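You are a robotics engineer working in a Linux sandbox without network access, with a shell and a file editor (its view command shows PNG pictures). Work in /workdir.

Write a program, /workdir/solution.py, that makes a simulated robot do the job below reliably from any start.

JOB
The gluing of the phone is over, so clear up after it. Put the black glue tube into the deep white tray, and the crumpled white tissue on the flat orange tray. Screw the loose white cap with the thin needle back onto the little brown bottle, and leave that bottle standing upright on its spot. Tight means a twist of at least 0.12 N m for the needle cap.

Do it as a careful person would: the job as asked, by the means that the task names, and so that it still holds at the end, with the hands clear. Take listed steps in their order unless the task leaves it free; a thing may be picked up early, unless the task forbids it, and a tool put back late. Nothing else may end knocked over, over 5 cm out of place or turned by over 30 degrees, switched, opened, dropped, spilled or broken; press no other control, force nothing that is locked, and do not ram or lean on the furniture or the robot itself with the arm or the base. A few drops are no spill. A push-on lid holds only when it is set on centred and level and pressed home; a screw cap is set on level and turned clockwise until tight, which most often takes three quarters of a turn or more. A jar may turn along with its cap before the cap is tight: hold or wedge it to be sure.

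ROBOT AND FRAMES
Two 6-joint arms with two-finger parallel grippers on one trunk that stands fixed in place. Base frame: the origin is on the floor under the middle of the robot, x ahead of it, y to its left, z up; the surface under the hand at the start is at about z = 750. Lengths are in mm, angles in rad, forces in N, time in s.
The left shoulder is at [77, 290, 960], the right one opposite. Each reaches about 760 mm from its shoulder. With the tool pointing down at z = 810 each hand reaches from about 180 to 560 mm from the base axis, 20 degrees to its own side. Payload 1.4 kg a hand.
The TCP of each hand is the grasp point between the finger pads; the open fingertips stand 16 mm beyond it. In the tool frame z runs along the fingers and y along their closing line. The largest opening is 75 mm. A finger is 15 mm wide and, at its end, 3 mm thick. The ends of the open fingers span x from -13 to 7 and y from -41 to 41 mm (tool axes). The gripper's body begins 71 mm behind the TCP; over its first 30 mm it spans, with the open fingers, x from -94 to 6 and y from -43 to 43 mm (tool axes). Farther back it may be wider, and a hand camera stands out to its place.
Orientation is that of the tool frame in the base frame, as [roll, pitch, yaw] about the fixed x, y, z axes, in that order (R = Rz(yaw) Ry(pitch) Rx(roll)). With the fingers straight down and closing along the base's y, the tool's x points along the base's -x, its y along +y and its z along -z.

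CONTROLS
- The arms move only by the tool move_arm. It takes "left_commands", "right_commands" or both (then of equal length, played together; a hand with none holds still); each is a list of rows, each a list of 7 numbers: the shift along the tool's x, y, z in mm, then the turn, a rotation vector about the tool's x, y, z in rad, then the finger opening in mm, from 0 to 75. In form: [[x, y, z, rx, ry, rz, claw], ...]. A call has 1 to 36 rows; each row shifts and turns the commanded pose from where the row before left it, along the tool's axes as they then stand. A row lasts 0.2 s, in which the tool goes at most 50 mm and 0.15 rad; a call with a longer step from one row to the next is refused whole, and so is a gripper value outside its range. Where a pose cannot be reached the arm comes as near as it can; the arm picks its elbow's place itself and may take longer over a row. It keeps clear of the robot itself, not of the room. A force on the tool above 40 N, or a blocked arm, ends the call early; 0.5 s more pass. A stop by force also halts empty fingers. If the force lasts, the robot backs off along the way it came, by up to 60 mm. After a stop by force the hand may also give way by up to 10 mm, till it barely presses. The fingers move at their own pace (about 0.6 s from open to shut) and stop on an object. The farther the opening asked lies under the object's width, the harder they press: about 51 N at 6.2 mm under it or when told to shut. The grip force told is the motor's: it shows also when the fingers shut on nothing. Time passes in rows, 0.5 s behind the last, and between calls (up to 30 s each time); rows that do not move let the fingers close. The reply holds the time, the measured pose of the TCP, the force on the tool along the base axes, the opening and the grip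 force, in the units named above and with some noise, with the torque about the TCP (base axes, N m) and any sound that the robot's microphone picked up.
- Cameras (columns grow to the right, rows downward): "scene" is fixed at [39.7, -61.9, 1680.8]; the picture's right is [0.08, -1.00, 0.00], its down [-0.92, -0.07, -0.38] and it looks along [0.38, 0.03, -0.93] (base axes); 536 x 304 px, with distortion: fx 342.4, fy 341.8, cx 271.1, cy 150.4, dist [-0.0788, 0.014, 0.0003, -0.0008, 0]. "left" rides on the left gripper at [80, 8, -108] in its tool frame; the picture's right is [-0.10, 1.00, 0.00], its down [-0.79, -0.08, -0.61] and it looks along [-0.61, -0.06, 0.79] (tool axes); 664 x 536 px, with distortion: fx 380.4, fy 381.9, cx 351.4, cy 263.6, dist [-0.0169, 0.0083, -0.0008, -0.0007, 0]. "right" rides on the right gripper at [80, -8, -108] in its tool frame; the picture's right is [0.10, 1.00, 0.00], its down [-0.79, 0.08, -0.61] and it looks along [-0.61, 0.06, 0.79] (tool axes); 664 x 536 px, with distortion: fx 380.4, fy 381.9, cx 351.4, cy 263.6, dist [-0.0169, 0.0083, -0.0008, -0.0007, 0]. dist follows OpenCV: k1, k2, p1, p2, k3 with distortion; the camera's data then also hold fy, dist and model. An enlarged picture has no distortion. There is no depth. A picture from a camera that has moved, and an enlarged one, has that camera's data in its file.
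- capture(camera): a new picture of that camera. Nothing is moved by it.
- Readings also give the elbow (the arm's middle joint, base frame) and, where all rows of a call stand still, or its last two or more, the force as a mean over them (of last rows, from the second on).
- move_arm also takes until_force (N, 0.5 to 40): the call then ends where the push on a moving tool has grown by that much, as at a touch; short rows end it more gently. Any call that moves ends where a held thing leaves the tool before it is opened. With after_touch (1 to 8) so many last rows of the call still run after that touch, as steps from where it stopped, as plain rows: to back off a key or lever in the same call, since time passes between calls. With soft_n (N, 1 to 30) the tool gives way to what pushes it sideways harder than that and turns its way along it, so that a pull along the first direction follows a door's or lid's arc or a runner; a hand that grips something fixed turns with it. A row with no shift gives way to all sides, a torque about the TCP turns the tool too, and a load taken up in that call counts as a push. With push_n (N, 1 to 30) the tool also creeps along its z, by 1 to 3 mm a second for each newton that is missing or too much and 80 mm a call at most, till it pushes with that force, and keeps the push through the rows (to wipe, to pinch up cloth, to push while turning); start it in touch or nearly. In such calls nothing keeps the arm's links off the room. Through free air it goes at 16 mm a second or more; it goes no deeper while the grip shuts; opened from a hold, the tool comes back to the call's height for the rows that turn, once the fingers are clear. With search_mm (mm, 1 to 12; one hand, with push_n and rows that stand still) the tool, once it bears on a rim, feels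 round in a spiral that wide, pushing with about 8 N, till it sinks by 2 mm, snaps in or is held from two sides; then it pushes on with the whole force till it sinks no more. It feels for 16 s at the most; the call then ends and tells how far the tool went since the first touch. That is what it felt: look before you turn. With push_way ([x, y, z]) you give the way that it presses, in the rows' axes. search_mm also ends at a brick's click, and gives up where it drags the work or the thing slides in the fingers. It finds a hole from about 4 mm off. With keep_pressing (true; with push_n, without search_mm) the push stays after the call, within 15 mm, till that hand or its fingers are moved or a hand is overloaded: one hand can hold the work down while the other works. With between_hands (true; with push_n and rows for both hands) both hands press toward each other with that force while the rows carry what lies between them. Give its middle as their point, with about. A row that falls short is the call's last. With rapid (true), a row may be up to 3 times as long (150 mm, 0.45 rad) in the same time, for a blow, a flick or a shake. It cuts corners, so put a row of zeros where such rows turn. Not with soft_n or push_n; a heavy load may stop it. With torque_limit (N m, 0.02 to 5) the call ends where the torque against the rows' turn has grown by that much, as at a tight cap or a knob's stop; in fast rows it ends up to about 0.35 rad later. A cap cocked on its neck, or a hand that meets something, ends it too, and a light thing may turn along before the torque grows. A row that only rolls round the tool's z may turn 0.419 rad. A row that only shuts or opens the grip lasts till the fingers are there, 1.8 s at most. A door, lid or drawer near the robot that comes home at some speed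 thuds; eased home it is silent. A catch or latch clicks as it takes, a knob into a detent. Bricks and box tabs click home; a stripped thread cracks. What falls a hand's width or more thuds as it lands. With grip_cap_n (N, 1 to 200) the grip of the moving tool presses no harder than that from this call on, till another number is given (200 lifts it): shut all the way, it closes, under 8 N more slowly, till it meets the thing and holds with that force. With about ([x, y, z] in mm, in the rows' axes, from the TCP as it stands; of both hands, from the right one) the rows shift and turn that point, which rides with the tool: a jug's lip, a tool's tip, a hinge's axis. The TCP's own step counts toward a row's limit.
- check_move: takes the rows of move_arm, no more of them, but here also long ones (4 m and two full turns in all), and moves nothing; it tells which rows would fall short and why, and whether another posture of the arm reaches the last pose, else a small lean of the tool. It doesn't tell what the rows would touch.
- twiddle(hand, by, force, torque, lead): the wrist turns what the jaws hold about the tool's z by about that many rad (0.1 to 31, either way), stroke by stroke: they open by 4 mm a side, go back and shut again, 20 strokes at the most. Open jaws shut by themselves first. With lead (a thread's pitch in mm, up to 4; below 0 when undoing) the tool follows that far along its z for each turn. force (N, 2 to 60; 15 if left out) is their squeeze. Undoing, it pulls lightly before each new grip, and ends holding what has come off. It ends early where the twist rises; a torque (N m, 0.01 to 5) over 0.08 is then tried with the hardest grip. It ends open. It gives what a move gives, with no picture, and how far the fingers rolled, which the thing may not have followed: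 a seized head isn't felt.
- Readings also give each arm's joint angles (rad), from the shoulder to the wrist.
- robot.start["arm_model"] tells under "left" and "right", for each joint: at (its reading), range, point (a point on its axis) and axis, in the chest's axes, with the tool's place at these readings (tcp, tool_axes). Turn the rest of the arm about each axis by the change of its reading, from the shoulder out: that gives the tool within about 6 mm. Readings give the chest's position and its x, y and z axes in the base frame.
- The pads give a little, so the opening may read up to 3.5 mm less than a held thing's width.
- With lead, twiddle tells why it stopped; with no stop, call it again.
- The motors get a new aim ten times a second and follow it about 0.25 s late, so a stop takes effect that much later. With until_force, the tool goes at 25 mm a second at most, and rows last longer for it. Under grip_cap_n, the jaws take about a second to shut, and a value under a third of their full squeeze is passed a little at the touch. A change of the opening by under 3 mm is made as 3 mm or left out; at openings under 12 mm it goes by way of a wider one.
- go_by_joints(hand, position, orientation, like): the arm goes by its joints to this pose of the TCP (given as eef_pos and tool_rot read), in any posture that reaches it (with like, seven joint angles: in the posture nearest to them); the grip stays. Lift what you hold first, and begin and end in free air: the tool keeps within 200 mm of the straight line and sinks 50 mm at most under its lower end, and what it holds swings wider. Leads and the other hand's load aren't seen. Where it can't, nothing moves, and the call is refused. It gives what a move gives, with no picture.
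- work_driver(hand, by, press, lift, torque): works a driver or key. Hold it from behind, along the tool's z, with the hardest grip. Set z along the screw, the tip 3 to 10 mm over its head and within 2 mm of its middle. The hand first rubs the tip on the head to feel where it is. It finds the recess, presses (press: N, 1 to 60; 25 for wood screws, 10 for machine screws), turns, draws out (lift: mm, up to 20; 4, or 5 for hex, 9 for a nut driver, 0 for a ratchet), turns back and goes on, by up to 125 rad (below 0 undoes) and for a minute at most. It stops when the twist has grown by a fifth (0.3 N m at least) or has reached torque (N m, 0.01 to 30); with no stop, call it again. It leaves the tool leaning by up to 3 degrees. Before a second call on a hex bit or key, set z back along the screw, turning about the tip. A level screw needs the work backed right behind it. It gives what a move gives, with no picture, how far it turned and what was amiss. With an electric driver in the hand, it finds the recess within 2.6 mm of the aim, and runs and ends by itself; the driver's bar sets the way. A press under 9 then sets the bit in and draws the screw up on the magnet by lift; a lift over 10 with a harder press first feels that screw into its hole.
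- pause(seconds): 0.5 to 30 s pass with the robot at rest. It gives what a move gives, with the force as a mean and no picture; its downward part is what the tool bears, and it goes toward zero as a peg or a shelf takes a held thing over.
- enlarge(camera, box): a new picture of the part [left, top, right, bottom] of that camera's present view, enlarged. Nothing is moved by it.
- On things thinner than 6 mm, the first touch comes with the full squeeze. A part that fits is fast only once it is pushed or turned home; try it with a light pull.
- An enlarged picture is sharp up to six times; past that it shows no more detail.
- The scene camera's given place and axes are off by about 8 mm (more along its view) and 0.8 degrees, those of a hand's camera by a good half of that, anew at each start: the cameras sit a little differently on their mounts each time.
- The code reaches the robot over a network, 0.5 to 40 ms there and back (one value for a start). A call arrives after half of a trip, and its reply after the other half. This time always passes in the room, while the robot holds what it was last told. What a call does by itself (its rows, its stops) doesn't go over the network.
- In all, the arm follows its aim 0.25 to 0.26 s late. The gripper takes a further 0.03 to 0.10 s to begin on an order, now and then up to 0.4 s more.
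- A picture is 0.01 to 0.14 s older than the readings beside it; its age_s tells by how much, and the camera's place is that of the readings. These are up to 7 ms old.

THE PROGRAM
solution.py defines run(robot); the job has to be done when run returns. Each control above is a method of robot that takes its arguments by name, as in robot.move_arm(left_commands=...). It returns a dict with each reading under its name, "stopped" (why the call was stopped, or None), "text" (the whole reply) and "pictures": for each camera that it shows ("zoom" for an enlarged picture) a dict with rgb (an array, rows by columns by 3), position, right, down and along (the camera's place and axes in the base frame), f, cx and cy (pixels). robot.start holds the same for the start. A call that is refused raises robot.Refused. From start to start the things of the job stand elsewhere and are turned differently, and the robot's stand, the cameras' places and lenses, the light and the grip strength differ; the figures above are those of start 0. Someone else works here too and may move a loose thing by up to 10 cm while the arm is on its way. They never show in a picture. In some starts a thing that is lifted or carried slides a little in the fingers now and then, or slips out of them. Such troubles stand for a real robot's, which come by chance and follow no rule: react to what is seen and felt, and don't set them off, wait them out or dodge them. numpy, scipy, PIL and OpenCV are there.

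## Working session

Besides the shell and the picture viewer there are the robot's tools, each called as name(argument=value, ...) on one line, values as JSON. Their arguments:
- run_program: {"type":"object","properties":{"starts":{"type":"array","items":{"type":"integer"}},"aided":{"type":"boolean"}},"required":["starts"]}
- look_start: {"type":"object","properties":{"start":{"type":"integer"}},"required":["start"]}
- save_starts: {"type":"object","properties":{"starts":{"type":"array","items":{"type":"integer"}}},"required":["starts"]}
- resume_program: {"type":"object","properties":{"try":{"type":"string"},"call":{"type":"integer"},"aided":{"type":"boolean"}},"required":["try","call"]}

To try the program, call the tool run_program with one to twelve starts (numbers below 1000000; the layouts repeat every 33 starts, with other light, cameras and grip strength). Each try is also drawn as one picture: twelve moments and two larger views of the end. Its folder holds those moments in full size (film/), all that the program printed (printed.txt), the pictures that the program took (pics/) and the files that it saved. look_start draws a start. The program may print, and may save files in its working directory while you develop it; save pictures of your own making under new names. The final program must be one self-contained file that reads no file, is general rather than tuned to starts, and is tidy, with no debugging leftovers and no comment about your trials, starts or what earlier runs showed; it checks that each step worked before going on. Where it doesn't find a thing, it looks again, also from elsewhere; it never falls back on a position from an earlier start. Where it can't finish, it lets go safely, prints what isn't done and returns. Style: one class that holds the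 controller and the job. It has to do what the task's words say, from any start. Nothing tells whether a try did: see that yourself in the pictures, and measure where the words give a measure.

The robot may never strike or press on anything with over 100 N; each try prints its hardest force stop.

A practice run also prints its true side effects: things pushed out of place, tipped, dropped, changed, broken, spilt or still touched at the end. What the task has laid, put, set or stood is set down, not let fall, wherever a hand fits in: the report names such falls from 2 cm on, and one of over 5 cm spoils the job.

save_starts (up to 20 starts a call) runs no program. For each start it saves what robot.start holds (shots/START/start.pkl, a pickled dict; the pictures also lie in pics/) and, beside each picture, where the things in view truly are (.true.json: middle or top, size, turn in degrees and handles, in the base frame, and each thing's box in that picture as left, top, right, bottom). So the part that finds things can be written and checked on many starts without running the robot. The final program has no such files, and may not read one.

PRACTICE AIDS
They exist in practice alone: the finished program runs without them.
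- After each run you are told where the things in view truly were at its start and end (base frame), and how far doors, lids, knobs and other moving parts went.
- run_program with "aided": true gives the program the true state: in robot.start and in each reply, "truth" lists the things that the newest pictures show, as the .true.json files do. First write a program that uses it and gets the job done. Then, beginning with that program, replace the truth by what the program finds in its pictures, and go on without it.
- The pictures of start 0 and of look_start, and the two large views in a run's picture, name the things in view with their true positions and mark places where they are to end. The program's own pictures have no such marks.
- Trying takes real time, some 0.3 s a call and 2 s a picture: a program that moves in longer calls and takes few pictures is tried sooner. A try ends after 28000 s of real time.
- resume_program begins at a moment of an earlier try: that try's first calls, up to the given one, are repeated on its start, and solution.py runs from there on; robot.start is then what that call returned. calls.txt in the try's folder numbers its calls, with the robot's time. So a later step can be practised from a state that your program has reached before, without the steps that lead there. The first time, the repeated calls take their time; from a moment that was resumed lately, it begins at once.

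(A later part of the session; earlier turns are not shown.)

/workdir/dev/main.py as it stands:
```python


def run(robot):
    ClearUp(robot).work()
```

```bash
cd /workdir && ls dev && wc -l dev/p?_*.py dev/main.py solution.py && cat dev/p0_head.py dev/p1_geom.py
```

```text
base.py
dbg.py
e10.py
e11.py
e12.py
e13.py
e14.py
e15.py
e16.py
e17.py
e18.py
e19.py
e2.py
e3.py
e4.py
e5.py
e6.py
e7.py
e8.py
e9.py
main.py
mk.sh
off.py
p0_head.py
p1_geom.py
p2_cam.py
p3_fit.py
p4_find.py
p5_plan.py
p6_cap.py
p7_job.py
r1.py
r2.py
sheet.py
sub.py
vis.py
   121 dev/p0_head.py
   226 dev/p1_geom.py
   193 dev/p2_cam.py
   184 dev/p3_fit.py
   157 dev/p4_find.py
   244 dev/p5_plan.py
   332 dev/p6_cap.py
    66 dev/p7_job.py
     4 dev/main.py
  1638 solution.py
  3165 total
"""Clears the bench after the gluing: tube into the white tray, tissue onto the orange tray, needle cap onto its bottle.

Poses are 4x4 matrices in the base frame, lengths in mm. The arms' readings are off by constant joint offsets and the
hand cameras sit off their given places, so both are first worked out from the pictures of a survey of the bench.
"""
from collections import Counter
from itertools import product
from types import SimpleNamespace as Bag

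import cv2
import numpy as np
from scipy import ndimage
from scipy.spatial.transform import Rotation

HANDS = ("left", "right")
JOINTS = [0, 1, 3, 4, 5, 6]             # the readings that belong to real joints
FRICTION = np.array([4.5, 8.5, 6.5, 4, 4.5, 4.5]) * 1e-3    # how far each joint trails its command, in rad
GIVE = 1 / np.array([80, 80, 80, 10, 10, 10])               # how far each yields to a load, in rad / N m
FLEX = np.array([0.9, 0.9, 0.9, 8, 8, 8]) * 1e-3            # how far each gives unread under a load, in rad / N m
FINE = [1, 3, 4]                        # the joints that make the last small moves
STRAIGHT = 0.55                         # with the elbow bent less than this, in rad, the hand is not where it is read
BACKLASH = 0.0022                       # half the free play of a joint, in rad
MASSES = np.array([1.47, 0.98, 0.47, 0.40, 0.72])           # of the links from the upper arm to the gripper, in kg
BENCH = 750.0
UP = np.array([0.0, 0.0, 1.0])
TIPS = [0, 0, 14]                       # between the fingertips, in the tool's frame

# Things that are round about their z: convex parts from the foot up, as ((radius, height), ...) and visible creases.
CAP = ((((9.2, 0.0), (9.2, 9.5), (7.6, 10.9)), ((1, False),)),
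       (((4.95, 10.9), (4.4, 14.9), (1.85, 17.0)), ((1, False),)),
       (((0.44, 17.0), (0.44, 28.8)), ()))
BOTTLE = ((((14.0, 0.0), (15.6, 1.4), (15.6, 32.8), (14.1, 37.2), (9.8, 41.1), (6.0, 43.0)), ()),
          (((6.0, 43.0), (6.0, 49.0), (5.0, 49.0)), ((1, False), (2, True))))
TETHER = np.array([[-10, -2.4, 1.3], [-17, -2.9, -0.7], [-24, -2.6, -3.7], [-31, -1.8, -7.4], [-38, -1.0, -11.3],
                   [-45, -0.4, -15.0], [-51, 0.0, -18.0]])      # the stiff strap that leaves the cap toward its -x
CAP_LEAN = np.radians(18)               # the strap props the loose cap up so that it leans toward its +x
CAP_RISE = 9.2 * np.sin(CAP_LEAN)       # which lifts the middle of its foot by this much


def loop(length, width, count, square=0.0):
    """Points round an ellipse, or round a rectangle when square is near 1."""
    turns = (np.arange(count) + 0.5) * 2 * np.pi / count
    points = np.c_[np.cos(turns), np.sin(turns)]
    return points / (square * np.abs(points).max(1, keepdims=True) + 1 - square) * [length / 2, width / 2]


def rim(length, width, radius, step):
    """Evenly spaced points round a rectangle with rounded corners."""
    turns = np.linspace(0, 2 * np.pi, 41) + 0.01
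    ways = np.c_[np.cos(turns), np.sin(turns)]
    points = np.sign(ways) * [length / 2 - radius, width / 2 - radius] + radius * ways
    along = np.r_[0, np.linalg.norm(np.diff(points, axis=0), axis=1).cumsum()]
    return np.stack([np.interp(np.arange(0, along[-1], step), along, values) for values in points.T], 1)


def sides(start, end, count):
    """Points on a line and on its mirror image."""
    line = np.linspace(start, end, count)
    return np.r_[line, line * [1, -1]]


TUBE, TISSUE, WHITE_TRAY, ORANGE_TRAY, BROWN_BOTTLE, NEEDLE_CAP = NAMES = (
    "glue tube", "tissue", "white tray", "orange tray", "bottle", "needle cap")
# The things from above: size, the level at which they are sharpest, the turn after which they look the same,
# and marks as (feature, weight, points).
KINDS = {
    TUBE: Bag(size=(142, 39, 28), level=12, symmetry=2 * np.pi, least=0.5, marks=(
        ("dark", 0.45, np.r_[sides((-58, 14), (33, 9), 14), sides((-58, 5), (33, 3), 6)]),
        ("dark", -0.35, np.r_[sides((-66, 26), (42, 21), 14), sides((-70, 3), (-70, 16), 3), sides((46, 8), (46, 16), 3)]),
        ("bare", -0.1, sides((44, 3), (68, 3), 5)), ("bare", 0.1, sides((-84, 2), (-96, 8), 5)))),
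    TISSUE: Bag(size=(80, 64, 22), level=12, symmetry=np.pi, least=0.4, marks=(
        ("white", 0.4, np.r_[loop(68, 52, 24), loop(44, 32, 12)]), ("white", -0.35, loop(92, 76, 28)),
        ("rough", 0.1, np.r_[loop(30, 24, 10), loop(12, 12, 4)]), ("bare", 0.15, loop(116, 100, 24)))),
    WHITE_TRAY: Bag(size=(215, 125, 32), level=32, symmetry=np.pi, least=0.3, marks=(
        ("ridge", 0.5, rim(211, 121, 11, 8)), ("ridge", -0.2, rim(196, 106, 5, 12)), ("plain", 0.15, rim(196, 106, 5, 16)),
        ("white", 0.08, rim(180, 90, 5, 16)), ("white", -0.07, rim(230, 140, 20, 16)))),
    ORANGE_TRAY: Bag(size=(118, 76, 11), level=9, symmetry=np.pi, least=0.5, marks=(
        ("orange", 0.5, loop(112, 70, 40, 0.9)), ("orange", -0.5, loop(125, 83, 40, 0.9)))),
    BROWN_BOTTLE: Bag(size=(32, 32, 72), level=20, symmetry=0.1, least=0.4, marks=(
        ("brown", 0.55, np.r_[loop(22, 22, 12), loop(8, 8, 4)]), ("brown", -0.2, loop(56, 56, 16)),
        ("bare", 0.25, loop(84, 84, 20)))),
    NEEDLE_CAP: Bag(size=(20, 20, 31), level=8, symmetry=0.1, least=1.4, marks=(
        ("rough", 0.4, np.r_[loop(14, 14, 10), loop(5, 5, 4)]), ("plain", 0.15, loop(12, 12, 8)),
        ("bare", 0.45, np.r_[loop(46, 46, 16), loop(66, 66, 16)])))}
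# How the things that go into the trays are held: the opening before, in and after the grip, the hardest squeeze, and
# how far above the touch they are let go.
GRIPS = {TUBE: Bag(wide=62, shut=0, loose=48, squeeze=28, above=0), TISSUE: Bag(wide=75, shut=26, loose=68, squeeze=28, above=10)}
PITCHES = np.radians([0, 10, 20, 30, 38, -10])
SEATED = 43.0                           # the height of the cap's foot when it is screwed down
PRESS = 12                              # in N, what keeps the standing bottle from turning along with its cap
TWIST = 0.25                            # in N m, twice what the cap needs
CAP_WIDE = 44                           # the opening with which the fingers go round the loose cap
MARGIN = 8                              # kept from everything that stands on the bench
CLUTTER = 90                            # the height taken for things that are not known
TALLEST = 125                           # the height at which they are passed over
PLATE = Bag(front=166, low=788, high=858)   # the slab that the arms stand on, which overhangs the bench
AREA = np.array([[440, 0], [300, 380]])     # the middle and half the size of the part of the bench in reach


class Setback(Exception):
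    """A step did not work out."""


class BadHold(Setback):
    """What a hand holds has to be laid down and taken anew."""


class ClearUp:
    def __init__(self, robot):
        self.robot = robot
        self.state = dict(robot.start)
        self.bench = BENCH
        self.things = {}
        self.clutter = None
        self.lost = False               # a thing is missing, so that a new survey is due
        self.tried = Counter()          # how often each way of taking a thing has been tried
        self.strap = 0.0                # the way that the strap points once the cap is on
        self.stand = None               # where the bottle stood before it was capped
        self.twist = 0.0                # the most that the cap has been turned with, in N m
        self.arms = {hand: self.read_arm(hand) for hand in HANDS}

    # ---------------------------------------------------------------- poses and kinematics

    @staticmethod
    def frame(position=(0, 0, 0), turn=(0, 0, 0)):
        """A pose from a position and a rotation vector or matrix."""
        pose = np.eye(4)
        turn = np.array(turn, float)
        pose[:3, :3] = turn if turn.ndim == 2 else cv2.Rodrigues(turn)[0]
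        pose[:3, 3] = position
        return pose

    @staticmethod
    def turn_of(pose):
        return Rotation.from_matrix(pose[:3, :3]).as_rotvec()

    @staticmethod
    def carry(pose, points):
        return np.asarray(points, float) @ pose[:3, :3].T + pose[:3, 3]

    @staticmethod
    def bearing(way):
        return np.arctan2(way[1], way[0])

    @staticmethod
    def wrap(angle, period=2 * np.pi):
        return (angle + period / 2) % period - period / 2

    def heading(self, pose):
        """The way that the camera of a tool at this pose faces."""
        return self.bearing(pose[:3, 1]) - np.pi / 2

    def tool(self, position, heading=0.0, pitch=0.0, roll=0.0):
        """A tool pose: the camera faces along the heading, and pitch swings the fingers from down to ahead."""
        return self.frame(position, Rotation.from_euler("ZYX", [heading, -pitch, roll]).as_matrix() * [-1, 1, -1])

    def shifted(self, pose, shift):
        return self.frame(shift) @ pose

    def reading(self, hand):
        turn = Rotation.from_euler("xyz", self.state[hand + "_tool_rot"]).as_matrix()
        return self.frame(self.state[hand + "_eef_pos"], turn)

    def joints(self, hand):
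        """The joint readings, made finer by the tool's pose. The first joint bears no weight and lags by its play."""
        arm = self.arms[hand]
        angles = self.invert(hand, self.reading(hand), np.array(self.state[hand + "_joint angles"])[JOINTS])[0]
        angles[0] = arm.swivel = np.clip(arm.swivel, angles[0] - BACKLASH, angles[0] + BACKLASH)
        return angles

    def camera_reading(self, picture):
        axes = np.array([picture["right"], picture["down"], picture["along"]]).T
        return self.frame(picture["position"], Rotation.from_matrix(axes).as_matrix())

    def read_arm(self, hand):
        model = self.state["arm_model"][hand]
        chest = self.frame(self.state["chest position"], np.array(self.state["chest axes"]).T)
        axes = np.array(model["axis"])[JOINTS] @ chest[:3, :3].T
        home = chest @ self.frame(model["tcp"], Rotation.from_matrix(np.array(model["tool_axes"]).T).as_matrix())
        mount = np.linalg.inv(self.reading(hand)) @ self.camera_reading(self.state["pictures"][hand])
        return Bag(at=np.array(model["at"])[JOINTS], limits=np.array(model["range"])[JOINTS], home=home,
                   axes=axes / np.linalg.norm(axes, axis=1, keepdims=True),
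                   points=self.carry(chest, np.array(model["point"])[JOINTS]), given_mount=mount, mount=mount,
                   offsets=np.zeros(6), lead=np.zeros(6), press=0.0, swivel=model["at"][0], opening=75.0,
                   load=None, parked=False, side=1 if hand == "left" else -1)

    def chain(self, hand, angles):
        """The tool's pose at these joint angles, and a point on each joint's axis with that axis."""
        arm, pose, points, axes = self.arms[hand], np.eye(4), [], []
        for point, axis, change in zip(arm.points, arm.axes, angles - arm.at):
            points.append(self.carry(pose, point))
            axes.append(pose[:3, :3] @ axis)
            turn = cv2.Rodrigues(axis * change)[0]
            pose = pose @ self.frame(point - turn @ point, turn)
        return pose @ arm.home, np.array(points), np.array(axes)

    def sag(self, hand, angles):
        """How far the arm's own weight turns each joint beyond its reading."""
        pose, points, axes = self.chain(hand, angles)
        middles = np.array([points[1:3].mean(0), points[2:4].mean(0), points[4], points[5], self.carry(pose, [-44, 0, -95])])
        levers = np.cross(axes[:, None], middles - points[:, None])[..., 2]
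        loads = -9.81e-3 * np.triu(levers, -1) @ MASSES
        return FLEX * loads + BACKLASH * np.tanh(loads / 0.1)

    def invert(self, hand, pose, angles):
        for _ in range(20):
            now, points, axes = self.chain(hand, angles)
            miss = np.r_[pose[:3, 3] - now[:3, 3], 200 * cv2.Rodrigues(pose[:3, :3] @ now[:3, :3].T)[0].ravel()]
            if np.linalg.norm(miss) < 0.02:
                return angles, True
            slope = np.r_[np.cross(axes, now[:3, 3] - points).T, 200 * axes.T]
            step = np.linalg.solve(slope.T @ slope + 20 * np.eye(6), slope.T @ miss)
            angles = angles + step * min(1.0, 0.5 / np.abs(step).max())
        return angles, False

    def solve(self, hand, pose):
        """The joint readings that truly put the tool at this pose, and their room to the limits (below 0: none)."""
        arm = self.arms[hand]
        outward, heading = self.bearing(pose[:3, 3] - arm.points[0]), self.heading(pose)
        first = np.array([-outward, 0.6, 1.7, 0.9, np.pi / 2, self.wrap(heading - outward)])
        angles, solved = self.invert(hand, pose, first)
        angles = angles - arm.offsets - self.sag(hand, angles - arm.offsets)
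        angles -= 2 * np.pi * np.round((angles - arm.limits.mean(1)) / (2 * np.pi))
        room = min((angles - arm.limits[:, 0]).min(), (arm.limits[:, 1] - angles).min(), (angles[2] - STRAIGHT) / 2)
        return angles, room if solved else -1.0

    def solve_or_fail(self, hand, pose):
        angles, room = self.solve(hand, pose)
        if room < 0:
            raise Setback(f"the {hand} arm does not reach {pose[:3, 3].round()}")
        return angles

    def reaches(self, hand, *poses):
        return all(self.solve(hand, pose)[1] > 0.05 for pose in poses)

    def levers(self, hand, angles):
        """How the fingertips move with each joint, in mm / rad."""
        pose, points, axes = self.chain(hand, angles)
        return np.cross(axes, self.carry(pose, TIPS) - points)

    def true_tool(self, hand, angles=None):
        angles = self.joints(hand) if angles is None else angles
        return self.chain(hand, angles + self.arms[hand].offsets + self.sag(hand, angles))[0]

    # ---------------------------------------------------------------- moving

    def call(self, control, **arguments):
        reply = getattr(self.robot, control)(**arguments)
        self.state.update(reply)
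        return reply

    def play(self, hand, postures, pace=1.0, rest=0, press=0.0, **options):
        """Takes the arm through these joint postures, from where it is. Tells why it was stopped, if it was.

        Friction keeps each joint behind its command, so the command leads it in the way that it is to go. It also
        leads the soft joints by what makes the fingertips press straight down with this force.
        """
        def pressing(angles, force):
            return -1e-3 * force * GIVE * self.levers(hand, angles)[:, 2]

        arm, angles = self.arms[hand], self.joints(hand)
        arm.parked = False
        lead, aims = arm.lead, [angles + arm.lead + pressing(angles, arm.press)]
        for before, after in zip([angles, *postures], postures):
            way = np.sign(after - before) * (np.abs(after - before) > 0.001)
            lead = np.where(way * lead < 0.6 * FRICTION * way ** 2, way * FRICTION, lead)
            aims.append(after + lead + pressing(after, press))
        poses, rows = [self.chain(hand, aim)[0] for aim in aims], []
        for before, after in zip(poses, poses[1:]):
            step = np.linalg.inv(before) @ after
            turn = self.turn_of(step)
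            count = int(max(np.linalg.norm(step[:3, 3]) / 45, np.linalg.norm(turn) / 0.14) / pace) + 1
            for k in range(count):
                shift = cv2.Rodrigues(-turn * k / count)[0] @ step[:3, 3] / count
                rows.append([*shift.tolist(), *(turn / count).tolist(), float(arm.opening)])
        rows += [[0.0] * 6 + [float(arm.opening)]] * rest
        stopped = None
        while rows and not stopped:
            stopped = self.call("move_arm", **{hand + "_commands": rows[:36]}, **options)["stopped"]
            rows = rows[36:]
        arm.press = (press if postures else arm.press) * (not stopped)
        lag = aims[-1] - self.joints(hand) - pressing(aims[-1], arm.press)
        arm.lead = np.clip(lag, -2 * FRICTION, 2 * FRICTION) * (not stopped)
        return stopped

    def follow(self, hand, postures, **options):
        stopped = self.play(hand, postures, **options)
        if stopped:
            raise Setback(f"the {hand} arm was stopped: {stopped}")
        if postures and np.linalg.norm(self.offset(hand, self.true_tool(hand, postures[-1]))) > 18:
            raise Setback(f"the {hand} arm fell short")

    def postures(self, hand, poses):
        return [self.solve_or_fail(hand, pose) for pose in poses]

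    def line(self, hand, pose, **options):
        """A straight move of the tool."""
        self.follow(hand, self.postures(hand, [pose]), **options)

    def between(self, hand, start, end):
        """Postures that lead evenly from one to another."""
        goal, here = self.chain(hand, end)[0], self.chain(hand, start)[0]
        span = max(np.linalg.norm(goal[:3, 3] - here[:3, 3]) / 34, np.abs(end - start).max() / 0.11,
                   np.linalg.norm(self.turn_of(np.linalg.inv(here) @ goal)) / 0.11)
        return list(np.linspace(start, end, int(span) + 2)[1:])

    def swing(self, hand, pose):
        """A move through free air."""
        self.follow(hand, self.between(hand, self.joints(hand), self.solve_or_fail(hand, pose)), rest=1)

    def offset(self, hand, pose):
        """The way from the fingertips to where this pose has them."""
        return self.carry(pose, TIPS) - self.carry(self.true_tool(hand), TIPS)

    def inch(self, hand, pose, **options):
        """A small move of the fingertips to a pose. Joints stick and slip, so as few as will do take part."""
        angles = self.joints(hand)
        angles[FINE] += np.linalg.solve(self.levers(hand, angles)[FINE].T, self.offset(hand, pose))
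        self.follow(hand, [angles], pace=0.15, rest=1, **options)

    def settle(self, hand, pose, within=0.8):
        """Corrects for the joints' friction and sag until the downward fingers are at the pose."""
        for _ in range(5):
            miss = np.linalg.norm(self.offset(hand, pose) * [1, 1, 0.6])
            if miss > 5 or np.linalg.norm(self.turn_of(np.linalg.inv(pose) @ self.true_tool(hand))) > 0.025:
                self.line(hand, pose, pace=0.3, rest=1)
            elif miss > within:
                self.inch(hand, pose)

    def grip(self, hand, opening, **options):
        self.arms[hand].opening = opening
        self.play(hand, [], rest=2, **options)

    def relax(self, hand):
        """Sets the command to where the arm is, so that it does not spring when it lets go."""
        try:
            self.call("go_by_joints", hand=hand, position=self.state[hand + "_eef_pos"],
                      orientation=self.state[hand + "_tool_rot"], like=self.state[hand + "_joint angles"])
        except self.robot.Refused:
            self.play(hand, [self.joints(hand)])
        self.arms[hand].lead, self.arms[hand].press = np.zeros(6), 0.0

    def touch(self, hand, force=3, rows=7):
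        """Creeps straight down until the hand, or what it holds, rests on something."""
        self.follow(hand, [], rest=rows, push_n=force, push_way=(-self.true_tool(hand)[2, :3]).tolist())
        self.relax(hand)
```

```bash
cd /workdir && cat dev/p2_cam.py dev/p3_fit.py
```

```text
    # ---------------------------------------------------------------- pictures

    def view_of(self, hand, picture):
        """A picture without distortion, with the joint readings of its moment."""
        rgb = np.ascontiguousarray(picture["rgb"], np.uint8)
        lens = np.array([[picture["f"], 0, picture["cx"]], [0, picture.get("fy", picture["f"]), picture["cy"]], [0, 0, 1]])
        if "dist" in picture:
            maps = cv2.initUndistortRectifyMap(lens, np.array(picture["dist"]), None, lens, rgb.shape[1::-1], cv2.CV_32FC1)
            rgb = cv2.remap(rgb, *maps, cv2.INTER_CUBIC, borderMode=cv2.BORDER_REPLICATE)
        view = Bag(hand=hand, rgb=rgb, lens=lens, angles=self.joints(hand), opening=self.state[hand + "_opening"],
                   load=self.arms[hand].load)
        view.tool = self.true_tool(hand, view.angles)
        view.pose = view.tool @ self.arms[hand].mount
        return view

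    def look(self, hand):
        return self.view_of(hand, self.robot.capture(camera=hand)["pictures"][hand])

    def zoom(self, hand, point, span):
        """An enlarged picture, some span mm high, round this point."""
        whole = self.view_of(hand, self.robot.start["pictures"][hand])
        size = np.array(whole.rgb.shape[1::-1])
        half = size / size[1] * span / 2 * whole.lens[0, 0] / np.linalg.norm(point - whole.pose[:3, 3])
        half = np.clip(half, size / 12, size / 2)
        middle = np.clip(self.project(whole, point), half, size - half)
        box = np.r_[middle - half, middle + half].round().astype(int).tolist()
        return self.view_of(hand, self.robot.enlarge(camera=hand, box=box)["pictures"]["zoom"])

    @staticmethod
    def project(view, points):
        local = (np.asarray(points, float) - view.pose[:3, 3]) @ view.pose[:3, :3] @ view.lens.T
        return local[..., :2] / np.maximum(local[..., 2:], 1e-3)

    @staticmethod
    def rays(view, pixels):
        pixels = np.asarray(pixels, float)
        return np.concatenate([pixels, np.ones_like(pixels[..., :1])], -1) @ np.linalg.inv(view.lens).T @ view.pose[:3, :3].T

    def on_level(self, view, pixels, height):
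        """Where the rays through these pixels meet a level plane."""
        rays, eye = self.rays(view, pixels), view.pose[:3, 3]
        return eye + rays * (height - eye[2]) / np.minimum(rays[..., 2:], -1e-3)

    # ---------------------------------------------------------------- calibration

    def find_gripper(self, hand, views):
        """Marks the open gripper, which is dark in all of these pictures, and finds its two fingertips."""
        arm = self.arms[hand]
        greys = np.array([cv2.cvtColor(view.rgb, cv2.COLOR_RGB2GRAY) for view in views], np.float32)
        greys /= np.percentile(greys[:, :260], 70, axis=(1, 2), keepdims=True)
        grey = np.sort(greys, axis=0)[-2]
        labels = ndimage.label(grey < 0.62)[0]
        body = labels == np.bincount(labels[-100:][labels[-100:] > 0]).argmax()
        arm.free = cv2.dilate(ndimage.binary_fill_holes(body).astype(np.uint8), np.ones((9, 9))) == 0
        arm.tips = []
        for side in (-1, 1):
            point = np.array([7.0, side * (views[0].opening / 2 + 1.7), 16.0])
            corner = self.project(views[0], self.carry(views[0].tool, point)).astype(int) - 55
            patch = np.s_[corner[1]:corner[1] + 110, corner[0]:corner[0] + 110]
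            fine = cv2.resize(grey[patch], None, fx=4, fy=4, interpolation=cv2.INTER_CUBIC)
            near = cv2.resize(cv2.dilate(body[patch].astype(np.uint8), np.ones((3, 3))), None, fx=4, fy=4) > 0
            rows, columns = np.nonzero(near & (fine < (np.median(fine[~near]) + np.median(fine[near])) / 2))
            tip = np.array([columns[rows < rows.min() + 14].mean() + 0.5, rows.min()]) / 4 - 0.5 + corner
            arm.tips.append((point, (np.linalg.inv(views[0].lens) @ [*tip, 1])[:2]))

    def match(self, views):
        """Spots seen in three or more pictures, as rows of (picture, spot, x / z, y / z in the camera)."""
        sift, matcher, spots, root = cv2.SIFT_create(900, contrastThreshold=0.02), cv2.BFMatcher(), [], {}
        for view in views:
            grey = cv2.cvtColor(view.rgb, cv2.COLOR_RGB2GRAY)
            keys, marks = sift.detectAndCompute(grey, self.arms[view.hand].free.astype(np.uint8))
            pixels = np.array([key.pt for key in keys]).reshape(-1, 2) - 0.25
            spots.append(((pixels - view.lens[:2, 2]) / np.diag(view.lens)[:2], marks, self.on_level(view, pixels, BENCH + 20)))

        def find(spot):
            while root.setdefault(spot, spot) != spot:
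                spot = root[spot]
            return spot

        for i, (here, marks, places) in enumerate(spots):
            for j, (there, others, other_places) in enumerate(spots[:i]):
                if min(len(here), len(there)) < 12:
                    continue
                pairs = np.array([(best.queryIdx, best.trainIdx) for best, second in matcher.knnMatch(marks, others, k=2)
                                  if best.distance < 0.75 * second.distance], int).reshape(-1, 2)
                pairs = pairs[np.linalg.norm(places[pairs[:, 0]] - other_places[pairs[:, 1]], axis=1) < 150]
                if len(pairs) < 12:
                    continue
                agree = cv2.findEssentialMat(here[pairs[:, 0]], there[pairs[:, 1]], np.eye(3), cv2.RANSAC, 0.999, 0.003)[1]
                if agree is not None and agree.sum() >= 10:
                    for a, b in pairs[agree.ravel() > 0].tolist():
                        root[find((i, a))] = find((j, b))
        tracks = {}
        for spot in list(root):
            tracks.setdefault(find(spot), []).append(spot)
        tracks = [track for track in tracks.values() if 3 <= len(track) == len({i for i, _ in track})]
        return np.array([(i, n, *spots[i][0][k]) for n, track in enumerate(tracks) for i, k in track]).reshape(-1, 4)

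    def calibrate(self, views):
        """Bundle adjustment for each arm's joint offsets and camera mount, with a little play in every picture."""
        for hand in HANDS:
            self.find_gripper(hand, [view for view in views if view.hand == hand])
        seen = self.match(views)
        if len(seen) < 100:
            raise Setback("the pictures share too little to calibrate the arms")
        which, spot, where = seen[:, 0].astype(int), seen[:, 1].astype(int), seen[:, 2:]
        focal, count = views[0].lens[0, 0], spot.max() + 1
        spread = np.array(([0.02, 0.005, 0.005, 0.03, 0.03, 0.04, 4, 4, 7] + [0.005] * 3) * 2 + [0.0013] * 6 * len(views))
        sagged = [view.angles + self.sag(view.hand, view.angles) for view in views]
        columns = np.array([np.r_[12 * HANDS.index(view.hand) + np.arange(12), 24 + 6 * i + np.arange(6)]
                            for i, view in enumerate(views)])

        def mount(hand, own):
            return self.arms[hand].given_mount @ self.frame(own[6:9], own[9:12])

        def cameras(values):
            return np.array([self.chain(view.hand, angles + own[:6] + own[12:])[0] @ mount(view.hand, own)
                             for view, angles, own in zip(views, sagged, values)])

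        def errors(poses, points):
            local = np.einsum("nij,ni->nj", poses[which, :3, :3], points[spot] - poses[which, :3, 3])
            return (local[:, :2] / np.maximum(local[:, 2:], 20) - where) * focal / 0.5

        def tip_errors(values):
            found = []
            for k, hand in enumerate(HANDS):
                for point, ray in self.arms[hand].tips:
                    local = self.carry(np.linalg.inv(mount(hand, values[12 * k:])), point)
                    found += list((local[:2] / local[2] - ray) * focal / 0.3)
            return np.array(found)

        def per_spot(values):
            total = np.zeros((count, *values.shape[1:]))
            np.add.at(total, spot, values)
            return total

        values = np.zeros(len(spread))
        poses = cameras(values[columns])
        rays = np.einsum("nij,nj->ni", poses[which, :3, :3], np.c_[where, np.ones(len(where))])
        points = per_spot(poses[which, :3, 3] + rays * (BENCH + 20 - poses[which, 2, 3:]) / np.minimum(rays[:, 2:], -0.1))
        points /= np.bincount(spot)[:, None]
        for step in range(18):
            poses = cameras(values[columns])
            error = errors(poses, points)
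            weight = 1 / np.sqrt(1 + (error ** 2).sum(1, keepdims=True) / max(1.5, 60 * 0.7 ** step) ** 2)
            by_camera = np.zeros((len(seen), 2, len(values)))
            for k, nudge in enumerate(np.eye(18) * 1e-3):
                moved = errors(cameras(values[columns] + nudge * spread[columns]), points)
                by_camera[np.arange(len(seen)), :, columns[which, k]] = (moved - error) / 1e-3 * weight
            by_point = np.stack([(errors(poses, points + nudge) - error) / 0.01 * weight for nudge in np.eye(3) * 0.01], -1)
            error, tips = error * weight, tip_errors(values)
            by_tip = np.stack([(tip_errors(values + nudge) - tips) / 1e-3 for nudge in np.diag(spread) * 1e-3], -1)
            inverse = np.linalg.inv(per_spot(by_point.transpose(0, 2, 1) @ by_point) + 1e-4 * np.eye(3))
            link = per_spot(by_camera.transpose(0, 2, 1) @ by_point)
            pull = per_spot(np.einsum("nai,na->ni", by_point, error))
            flat = by_camera.reshape(-1, len(values))
            normal = flat.T @ flat + by_tip.T @ by_tip + np.eye(len(values))
            normal -= np.tensordot(link @ inverse, link, ([0, 2], [0, 2]))
            slope = flat.T @ error.ravel() + by_tip.T @ tips + values / spread - np.einsum("pik,pk->i", link @ inverse, pull)
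            change = -np.linalg.solve(normal, slope)
            values += change * spread
            points -= np.einsum("pij,pj->pi", inverse, pull + change @ link)
        for k, hand in enumerate(HANDS):
            self.arms[hand].offsets, self.arms[hand].mount = values[12 * k:12 * k + 6], mount(hand, values[12 * k:])
        for view, pose in zip(views, cameras(values[columns])):
            view.pose, view.tool = pose, pose @ np.linalg.inv(self.arms[view.hand].mount)
        heights = points[np.linalg.norm(points[:, :2] - AREA[0], axis=1) < 500, 2]
        self.bench = float(np.clip(np.percentile(heights[np.abs(heights - BENCH) < 12], 30), BENCH - 8, BENCH + 4))
        self.dbg = Bag(values=values, points=points, err=errors(poses, points) * .5, which=which, spot=spot, cov=np.linalg.inv(normal), spread=spread)  # DBG

    def park(self, hand):
        arm = self.arms[hand]
        if not arm.parked:
            self.travel(hand, self.tool([220, 410 * arm.side, 985], 0.6 * arm.side, 0.15))
            arm.parked = True

    def make_way(self, hand):
        self.park(HANDS[hand == "left"])

    def survey(self):
        """Pictures of the whole bench from both hands, in postures that differ in every joint."""
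        stations = ((230, 250, 970, 15, 3, 0), (400, 310, 970, -5, 25, 12), (400, 330, 940, -65, 12, -8),
                    (440, 150, 980, -25, 32, -10), (390, 90, 940, 50, 18, 10), (400, -20, 950, -5, 12, -10),
                    (270, 0, 960, -35, 0, 8), (300, 120, 930, -95, 22, 0), (350, 170, 980, 5, 42, 0))
        views = []
        for hand in HANDS:
            self.make_way(hand)
            side = self.arms[hand].side
            for x, y, z, *angles in stations:
                self.swing(hand, self.tool([x, y * side, z], *np.radians(angles) * [side, 1, side]))
                views.append(self.look(hand))
        return views

    # ---------------------------------------------------------------- fitting round things to a picture

    def outline(self, view, shape, pose, step=4.0):
        """Points (in the thing's frame) on the visible edges of a round thing, and the edges' normals in the picture."""
        angles = np.arange(48) * np.pi / 24
        circle = np.c_[np.cos(angles), np.sin(angles)]
        eye = self.carry(np.linalg.inv(pose), view.pose[:3, 3])
        facing = circle @ eye[:2] > 0.35 * np.linalg.norm(eye[:2])
        points, normals, nearer = [], [], []
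        for profile, creases in shape[::-1]:
            rings = np.concatenate([np.c_[radius * circle, np.full(48, height)] for radius, height in profile])
            pixels = self.project(view, self.carry(pose, rings)).astype(np.float32)
            hull = cv2.convexHull(pixels, returnPoints=False)[:, 0]
            sides = list(zip(hull, np.roll(hull, -1)))
            for ring, whole in creases:
                index = 48 * ring + np.arange(48)
                sides += list(zip(index[facing | whole], np.roll(index, -1)[facing | whole]))
            ahead = 0.0
            for a, b in sides:
                along = pixels[b] - pixels[a]
                length = max(float(np.linalg.norm(along)), 1e-6)
                for share in np.arange(ahead, length, step) / length:
                    pixel = (pixels[a] + share * along).tolist()
                    if all(cv2.pointPolygonTest(other, pixel, True) < -step / 2 for other in nearer):
                        points.append(rings[a] + share * (rings[b] - rings[a]))
                        normals.append([along[1] / length, -along[0] / length])
                ahead = (ahead - length) % step
            nearer.append(pixels[hull])
        return np.array(points).reshape(-1, 3), np.array(normals).reshape(-1, 2)

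    @staticmethod
    def tones(view, blur=1.0):
        """The picture in logarithms, where contrasts do not depend on the light."""
        return cv2.GaussianBlur(np.log(view.rgb.astype(np.float32) + 20), (0, 0), blur)

    @staticmethod
    def sample(image, pixels):
        return cv2.remap(image, np.asarray(pixels, np.float32), None, cv2.INTER_LINEAR, borderMode=cv2.BORDER_REPLICATE)

    def edges(self, tones, pixels, normals, reach):
        """The nearest clear edge along each normal, and its contrast."""
        steps = np.arange(-reach - 1, reach + 1.01, 0.5)
        across, along = pixels[:, None] + steps[:, None] * normals[:, None], normals[:, None, ::-1] * [1, -1]
        profile = sum(self.sample(tones, across + k * along) for k in (-2, 0, 2)) / 3
        contrast, steps = np.linalg.norm(profile[:, 4:] - profile[:, :-4], axis=2), steps[2:-2]
        liking = np.minimum(contrast, 0.12 + 0.1 * contrast) * np.exp(-(steps / reach) ** 2)
        peak = (contrast[:, 1:-1] >= contrast[:, :-2]) & (contrast[:, 1:-1] >= contrast[:, 2:])
        best, rows = (liking[:, 1:-1] * peak).argmax(1) + 1, np.arange(len(pixels))
        before, top, after = (contrast[rows, best + k] for k in (-1, 0, 1))
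        fine = np.clip(0.25 * (before - after) / np.minimum(before - 2 * top + after, -1e-9), -0.25, 0.25)
        return pixels + normals * (steps[best] + fine)[:, None], top * peak[rows, best - 1]

    def fit(self, view, shape, pose, spread, hidden=None, reaches=(10, 8, 6, 4, 3, 3)):
        """Fits a round thing's place and lean to the picture's edges. spread: how far each may be off, in its frame.

        Returns the pose and the share of the outline that lies on edges.
        """
        tones, size = self.tones(view), np.array(view.rgb.shape[1::-1])
        change, spread, share = np.zeros(5), np.array(spread, float), 0.0

        def moved(change):
            return pose @ self.frame(change[:3], [*change[3:], 0])

        for reach in reaches:
            points, normals = self.outline(view, shape, moved(change))
            pixels = self.project(view, self.carry(moved(change), points))
            shown = ((pixels > 3) & (pixels < size - 4)).all(1)
            if hidden is not None:
                shown[shown] = ~hidden[pixels[shown, 1].astype(int), pixels[shown, 0].astype(int)]
            if shown.sum() < 25:
                return moved(change), 0.0
            points, normals = points[shown], normals[shown]
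            found, contrast = self.edges(tones, pixels[shown], normals, reach)

            def gaps(change):
                return ((self.project(view, self.carry(moved(change), points)) - found) * normals).sum(1)

            for _ in range(3):
                gap = gaps(change)
                weight = np.minimum(contrast / 0.05, 1) / np.hypot(1, gap / (reach / 4)) / max(1.5, reach / 2)
                slope = np.stack([(gaps(change + nudge) - gap) / 1e-3 for nudge in np.diag(spread) * 1e-3], 1) * weight[:, None]
                change = change - spread * np.linalg.solve(slope.T @ slope + np.eye(5), slope.T @ (gap * weight) + change / spread)
            share = float(np.mean((np.abs(gaps(change)) < 1.2) & (contrast > 0.02)))
        return moved(change), share

    @staticmethod
    def slide(terms, reach):
        """Slides sets of pixels over their feature maps together. Returns the weighted sum of their means for each shift."""
        sides = 2 * np.broadcast_to(reach, 2) + 1
        total = np.zeros(sides[::-1], np.float32)
        for weight, image, pixels in terms:
            image = image * np.float32(weight / len(pixels))
            for corner in np.round(pixels).astype(int) - reach:
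                (x0, y0), (x1, y1) = np.maximum(-corner, 0), np.clip(image.shape[::-1] - corner, 0, sides)
                if x0 < x1 and y0 < y1:
                    total[y0:y1, x0:x1] += image[corner[1] + y0:corner[1] + y1, corner[0] + x0:corner[0] + x1]
        return total

    def scale(self, view, point):
        """Pixels to the millimetre at this point."""
        return view.lens[0, 0] / ((point - view.pose[:3, 3]) @ view.pose[:3, 2])

    @staticmethod
    def shrunk(view, factor):
        small = Bag(**vars(view))
        small.rgb = cv2.resize(view.rgb, None, fx=factor, fy=factor, interpolation=cv2.INTER_AREA)
        small.lens = np.array([[factor, 0, factor / 2 - 0.5], [0, factor, factor / 2 - 0.5], [0, 0, 1]]) @ view.lens
        return small

    def edge_terms(self, view, shape, pose, maps):
        """An outline's pixels, sorted to the maps of edges that run their way."""
        points, normals = self.outline(view, shape, pose, 2.5)
        pixels = self.project(view, self.carry(pose, points))
        bins = np.round(np.arctan2(normals[:, 1], normals[:, 0]) / np.pi * len(maps)).astype(int) % len(maps)
        return [(np.mean(bins == k), image, pixels[bins == k]) for k, image in enumerate(maps) if (bins == k).any()]

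    def edge_maps(self, view, full):
        """For six directions, how clear an edge lies across it, from 0 to 1 at this contrast a pixel."""
        tones = self.tones(view, 0.8)
        right, down = cv2.Sobel(tones, -1, 1, 0) / 8, cv2.Sobel(tones, -1, 0, 1) / 8
        slopes = [np.linalg.norm(right * np.cos(a) + down * np.sin(a), axis=2) for a in np.arange(6, dtype=np.float32) * np.pi / 6]
        clear = [np.clip((slopes[k] - slopes[k - 3]) / full, -0.5, 1).astype(np.float32) for k in range(6)]
        return [cv2.GaussianBlur(cv2.dilate(image, np.ones((2, 2))), (0, 0), 0.8) for image in clear]

    def cap_maps(self, view, scale):
        """Where the picture is like the needle (thin and dark) and like the strap (thin and bluer than around)."""
        tones = self.tones(view, 0.6)
        grey, blue = tones.mean(2), cv2.GaussianBlur(tones[..., 2] + tones[..., 1] - 2 * tones[..., 0], (0, 0), max(0.5 * scale, 0.8))

        def disc(width):
            return cv2.getStructuringElement(cv2.MORPH_ELLIPSE, (2 * int(width * scale / 2) + 3,) * 2)

        needle = np.clip(cv2.morphologyEx(grey, cv2.MORPH_BLACKHAT, disc(2.0)) / 0.4, 0, 1)
        strap = np.clip(cv2.morphologyEx(blue, cv2.MORPH_TOPHAT, disc(6.0)) / 0.2, 0, 1)
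        return cv2.dilate(needle, np.ones((2, 2))), cv2.GaussianBlur(cv2.dilate(strap, disc(2.0)), (0, 0), scale)

    def resting_cap(self, place, heading):
        turn = Rotation.from_euler("ZY", [heading, CAP_LEAN]).as_matrix()
        return self.frame([place[0], place[1], self.bench + CAP_RISE], turn)

    def slid(self, view, pose, terms, reach):
        """The pose, moved at its height to where its pixels suit their maps best, and how well they do."""
        total, moved = self.slide(terms, reach), pose.copy()
        shift = np.array(np.unravel_index(total.argmax(), total.shape))[::-1] - reach
        moved[:3, 3] = self.on_level(view, self.project(view, pose[:3, 3]) + shift, pose[2, 3])
        return moved, float(total.max())

    def find_cap(self, view, guesses, reach, spread=(4, 4, 4, 0.12, 0.08), hidden=None):
        """The cap in an enlarged picture, turned like one of the guessed poses and within reach mm of it."""
        small = self.shrunk(view, min(1.0, 3.0 / self.scale(view, guesses[0][:3, 3])))
        scale = self.scale(small, guesses[0][:3, 3])
        edges, (needle, strap) = self.edge_maps(small, 0.04), self.cap_maps(small, scale)
        marks = ((1, needle, np.outer(np.linspace(18, 28, 8), UP)), (-0.3, needle, np.outer([30.5, 32], UP)), (1, strap, TETHER))
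        best = (-1.0, None)
        for pose in guesses:
            for span in (reach, 4):
                terms = [(weight, image, self.project(small, self.carry(pose, points))) for weight, image, points in marks]
                pose, score = self.slid(small, pose, terms + self.edge_terms(small, CAP, pose, edges), int(span * scale))
            best = max(best, (score, pose), key=lambda found: found[0])
        pose, share = self.fit(view, CAP, best[1], spread, hidden)
        return pose, share, best[0]

    def find_bottle(self, view, guess, reach, hidden=None, lean=0.03):
        """The upright bottle in an enlarged picture, within reach mm of the guess."""
        small = self.shrunk(view, min(1.0, 2.0 / self.scale(view, guess)))
        scale, pose, tones = self.scale(small, guess), self.frame(guess), self.tones(small)
        edges = self.edge_maps(small, 0.06)
        brown = tones[..., 0] - tones[..., 2]
        brown = np.clip((brown - np.median(brown)) / 0.15, 0, 1)
        for span in (reach, 4):
            body = self.project(small, self.carry(pose, [[x, y, z] for x in (-8, 8) for y in (-8, 8) for z in (5, 15, 25, 35)]))
            pose, score = self.slid(small, pose, self.edge_terms(small, BOTTLE, pose, edges) + [(1, brown, body)], int(span * scale))
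        pose, share = self.fit(view, BOTTLE, pose, [4, 4, 4, lean, lean], hidden)
        return pose, share, score

    def covered(self, view, solids=()):
        """The part of a picture that the gripper and these other solids may cover."""
        mask, half = np.zeros(view.rgb.shape[:2], np.uint8), view.opening / 2
        parts = [[(x, side * (half + y), z) for z, back, wide in ((16.5, -4, 4), (-45, -85, 26), (-66, -95, 26))
                  for x in (back, 7.5) for y in (-0.5, wide)] for side in (-1, 1)]
        parts.append(list(product((-94, 6), (-48, 48), (-59, -100))))
        for solid in [self.carry(view.tool, part) for part in parts] + list(solids):
            cv2.fillConvexPoly(mask, cv2.convexHull(np.clip(self.project(view, solid), -9e3, 9e3).astype(np.int32)), 1)
        return mask > 0
```

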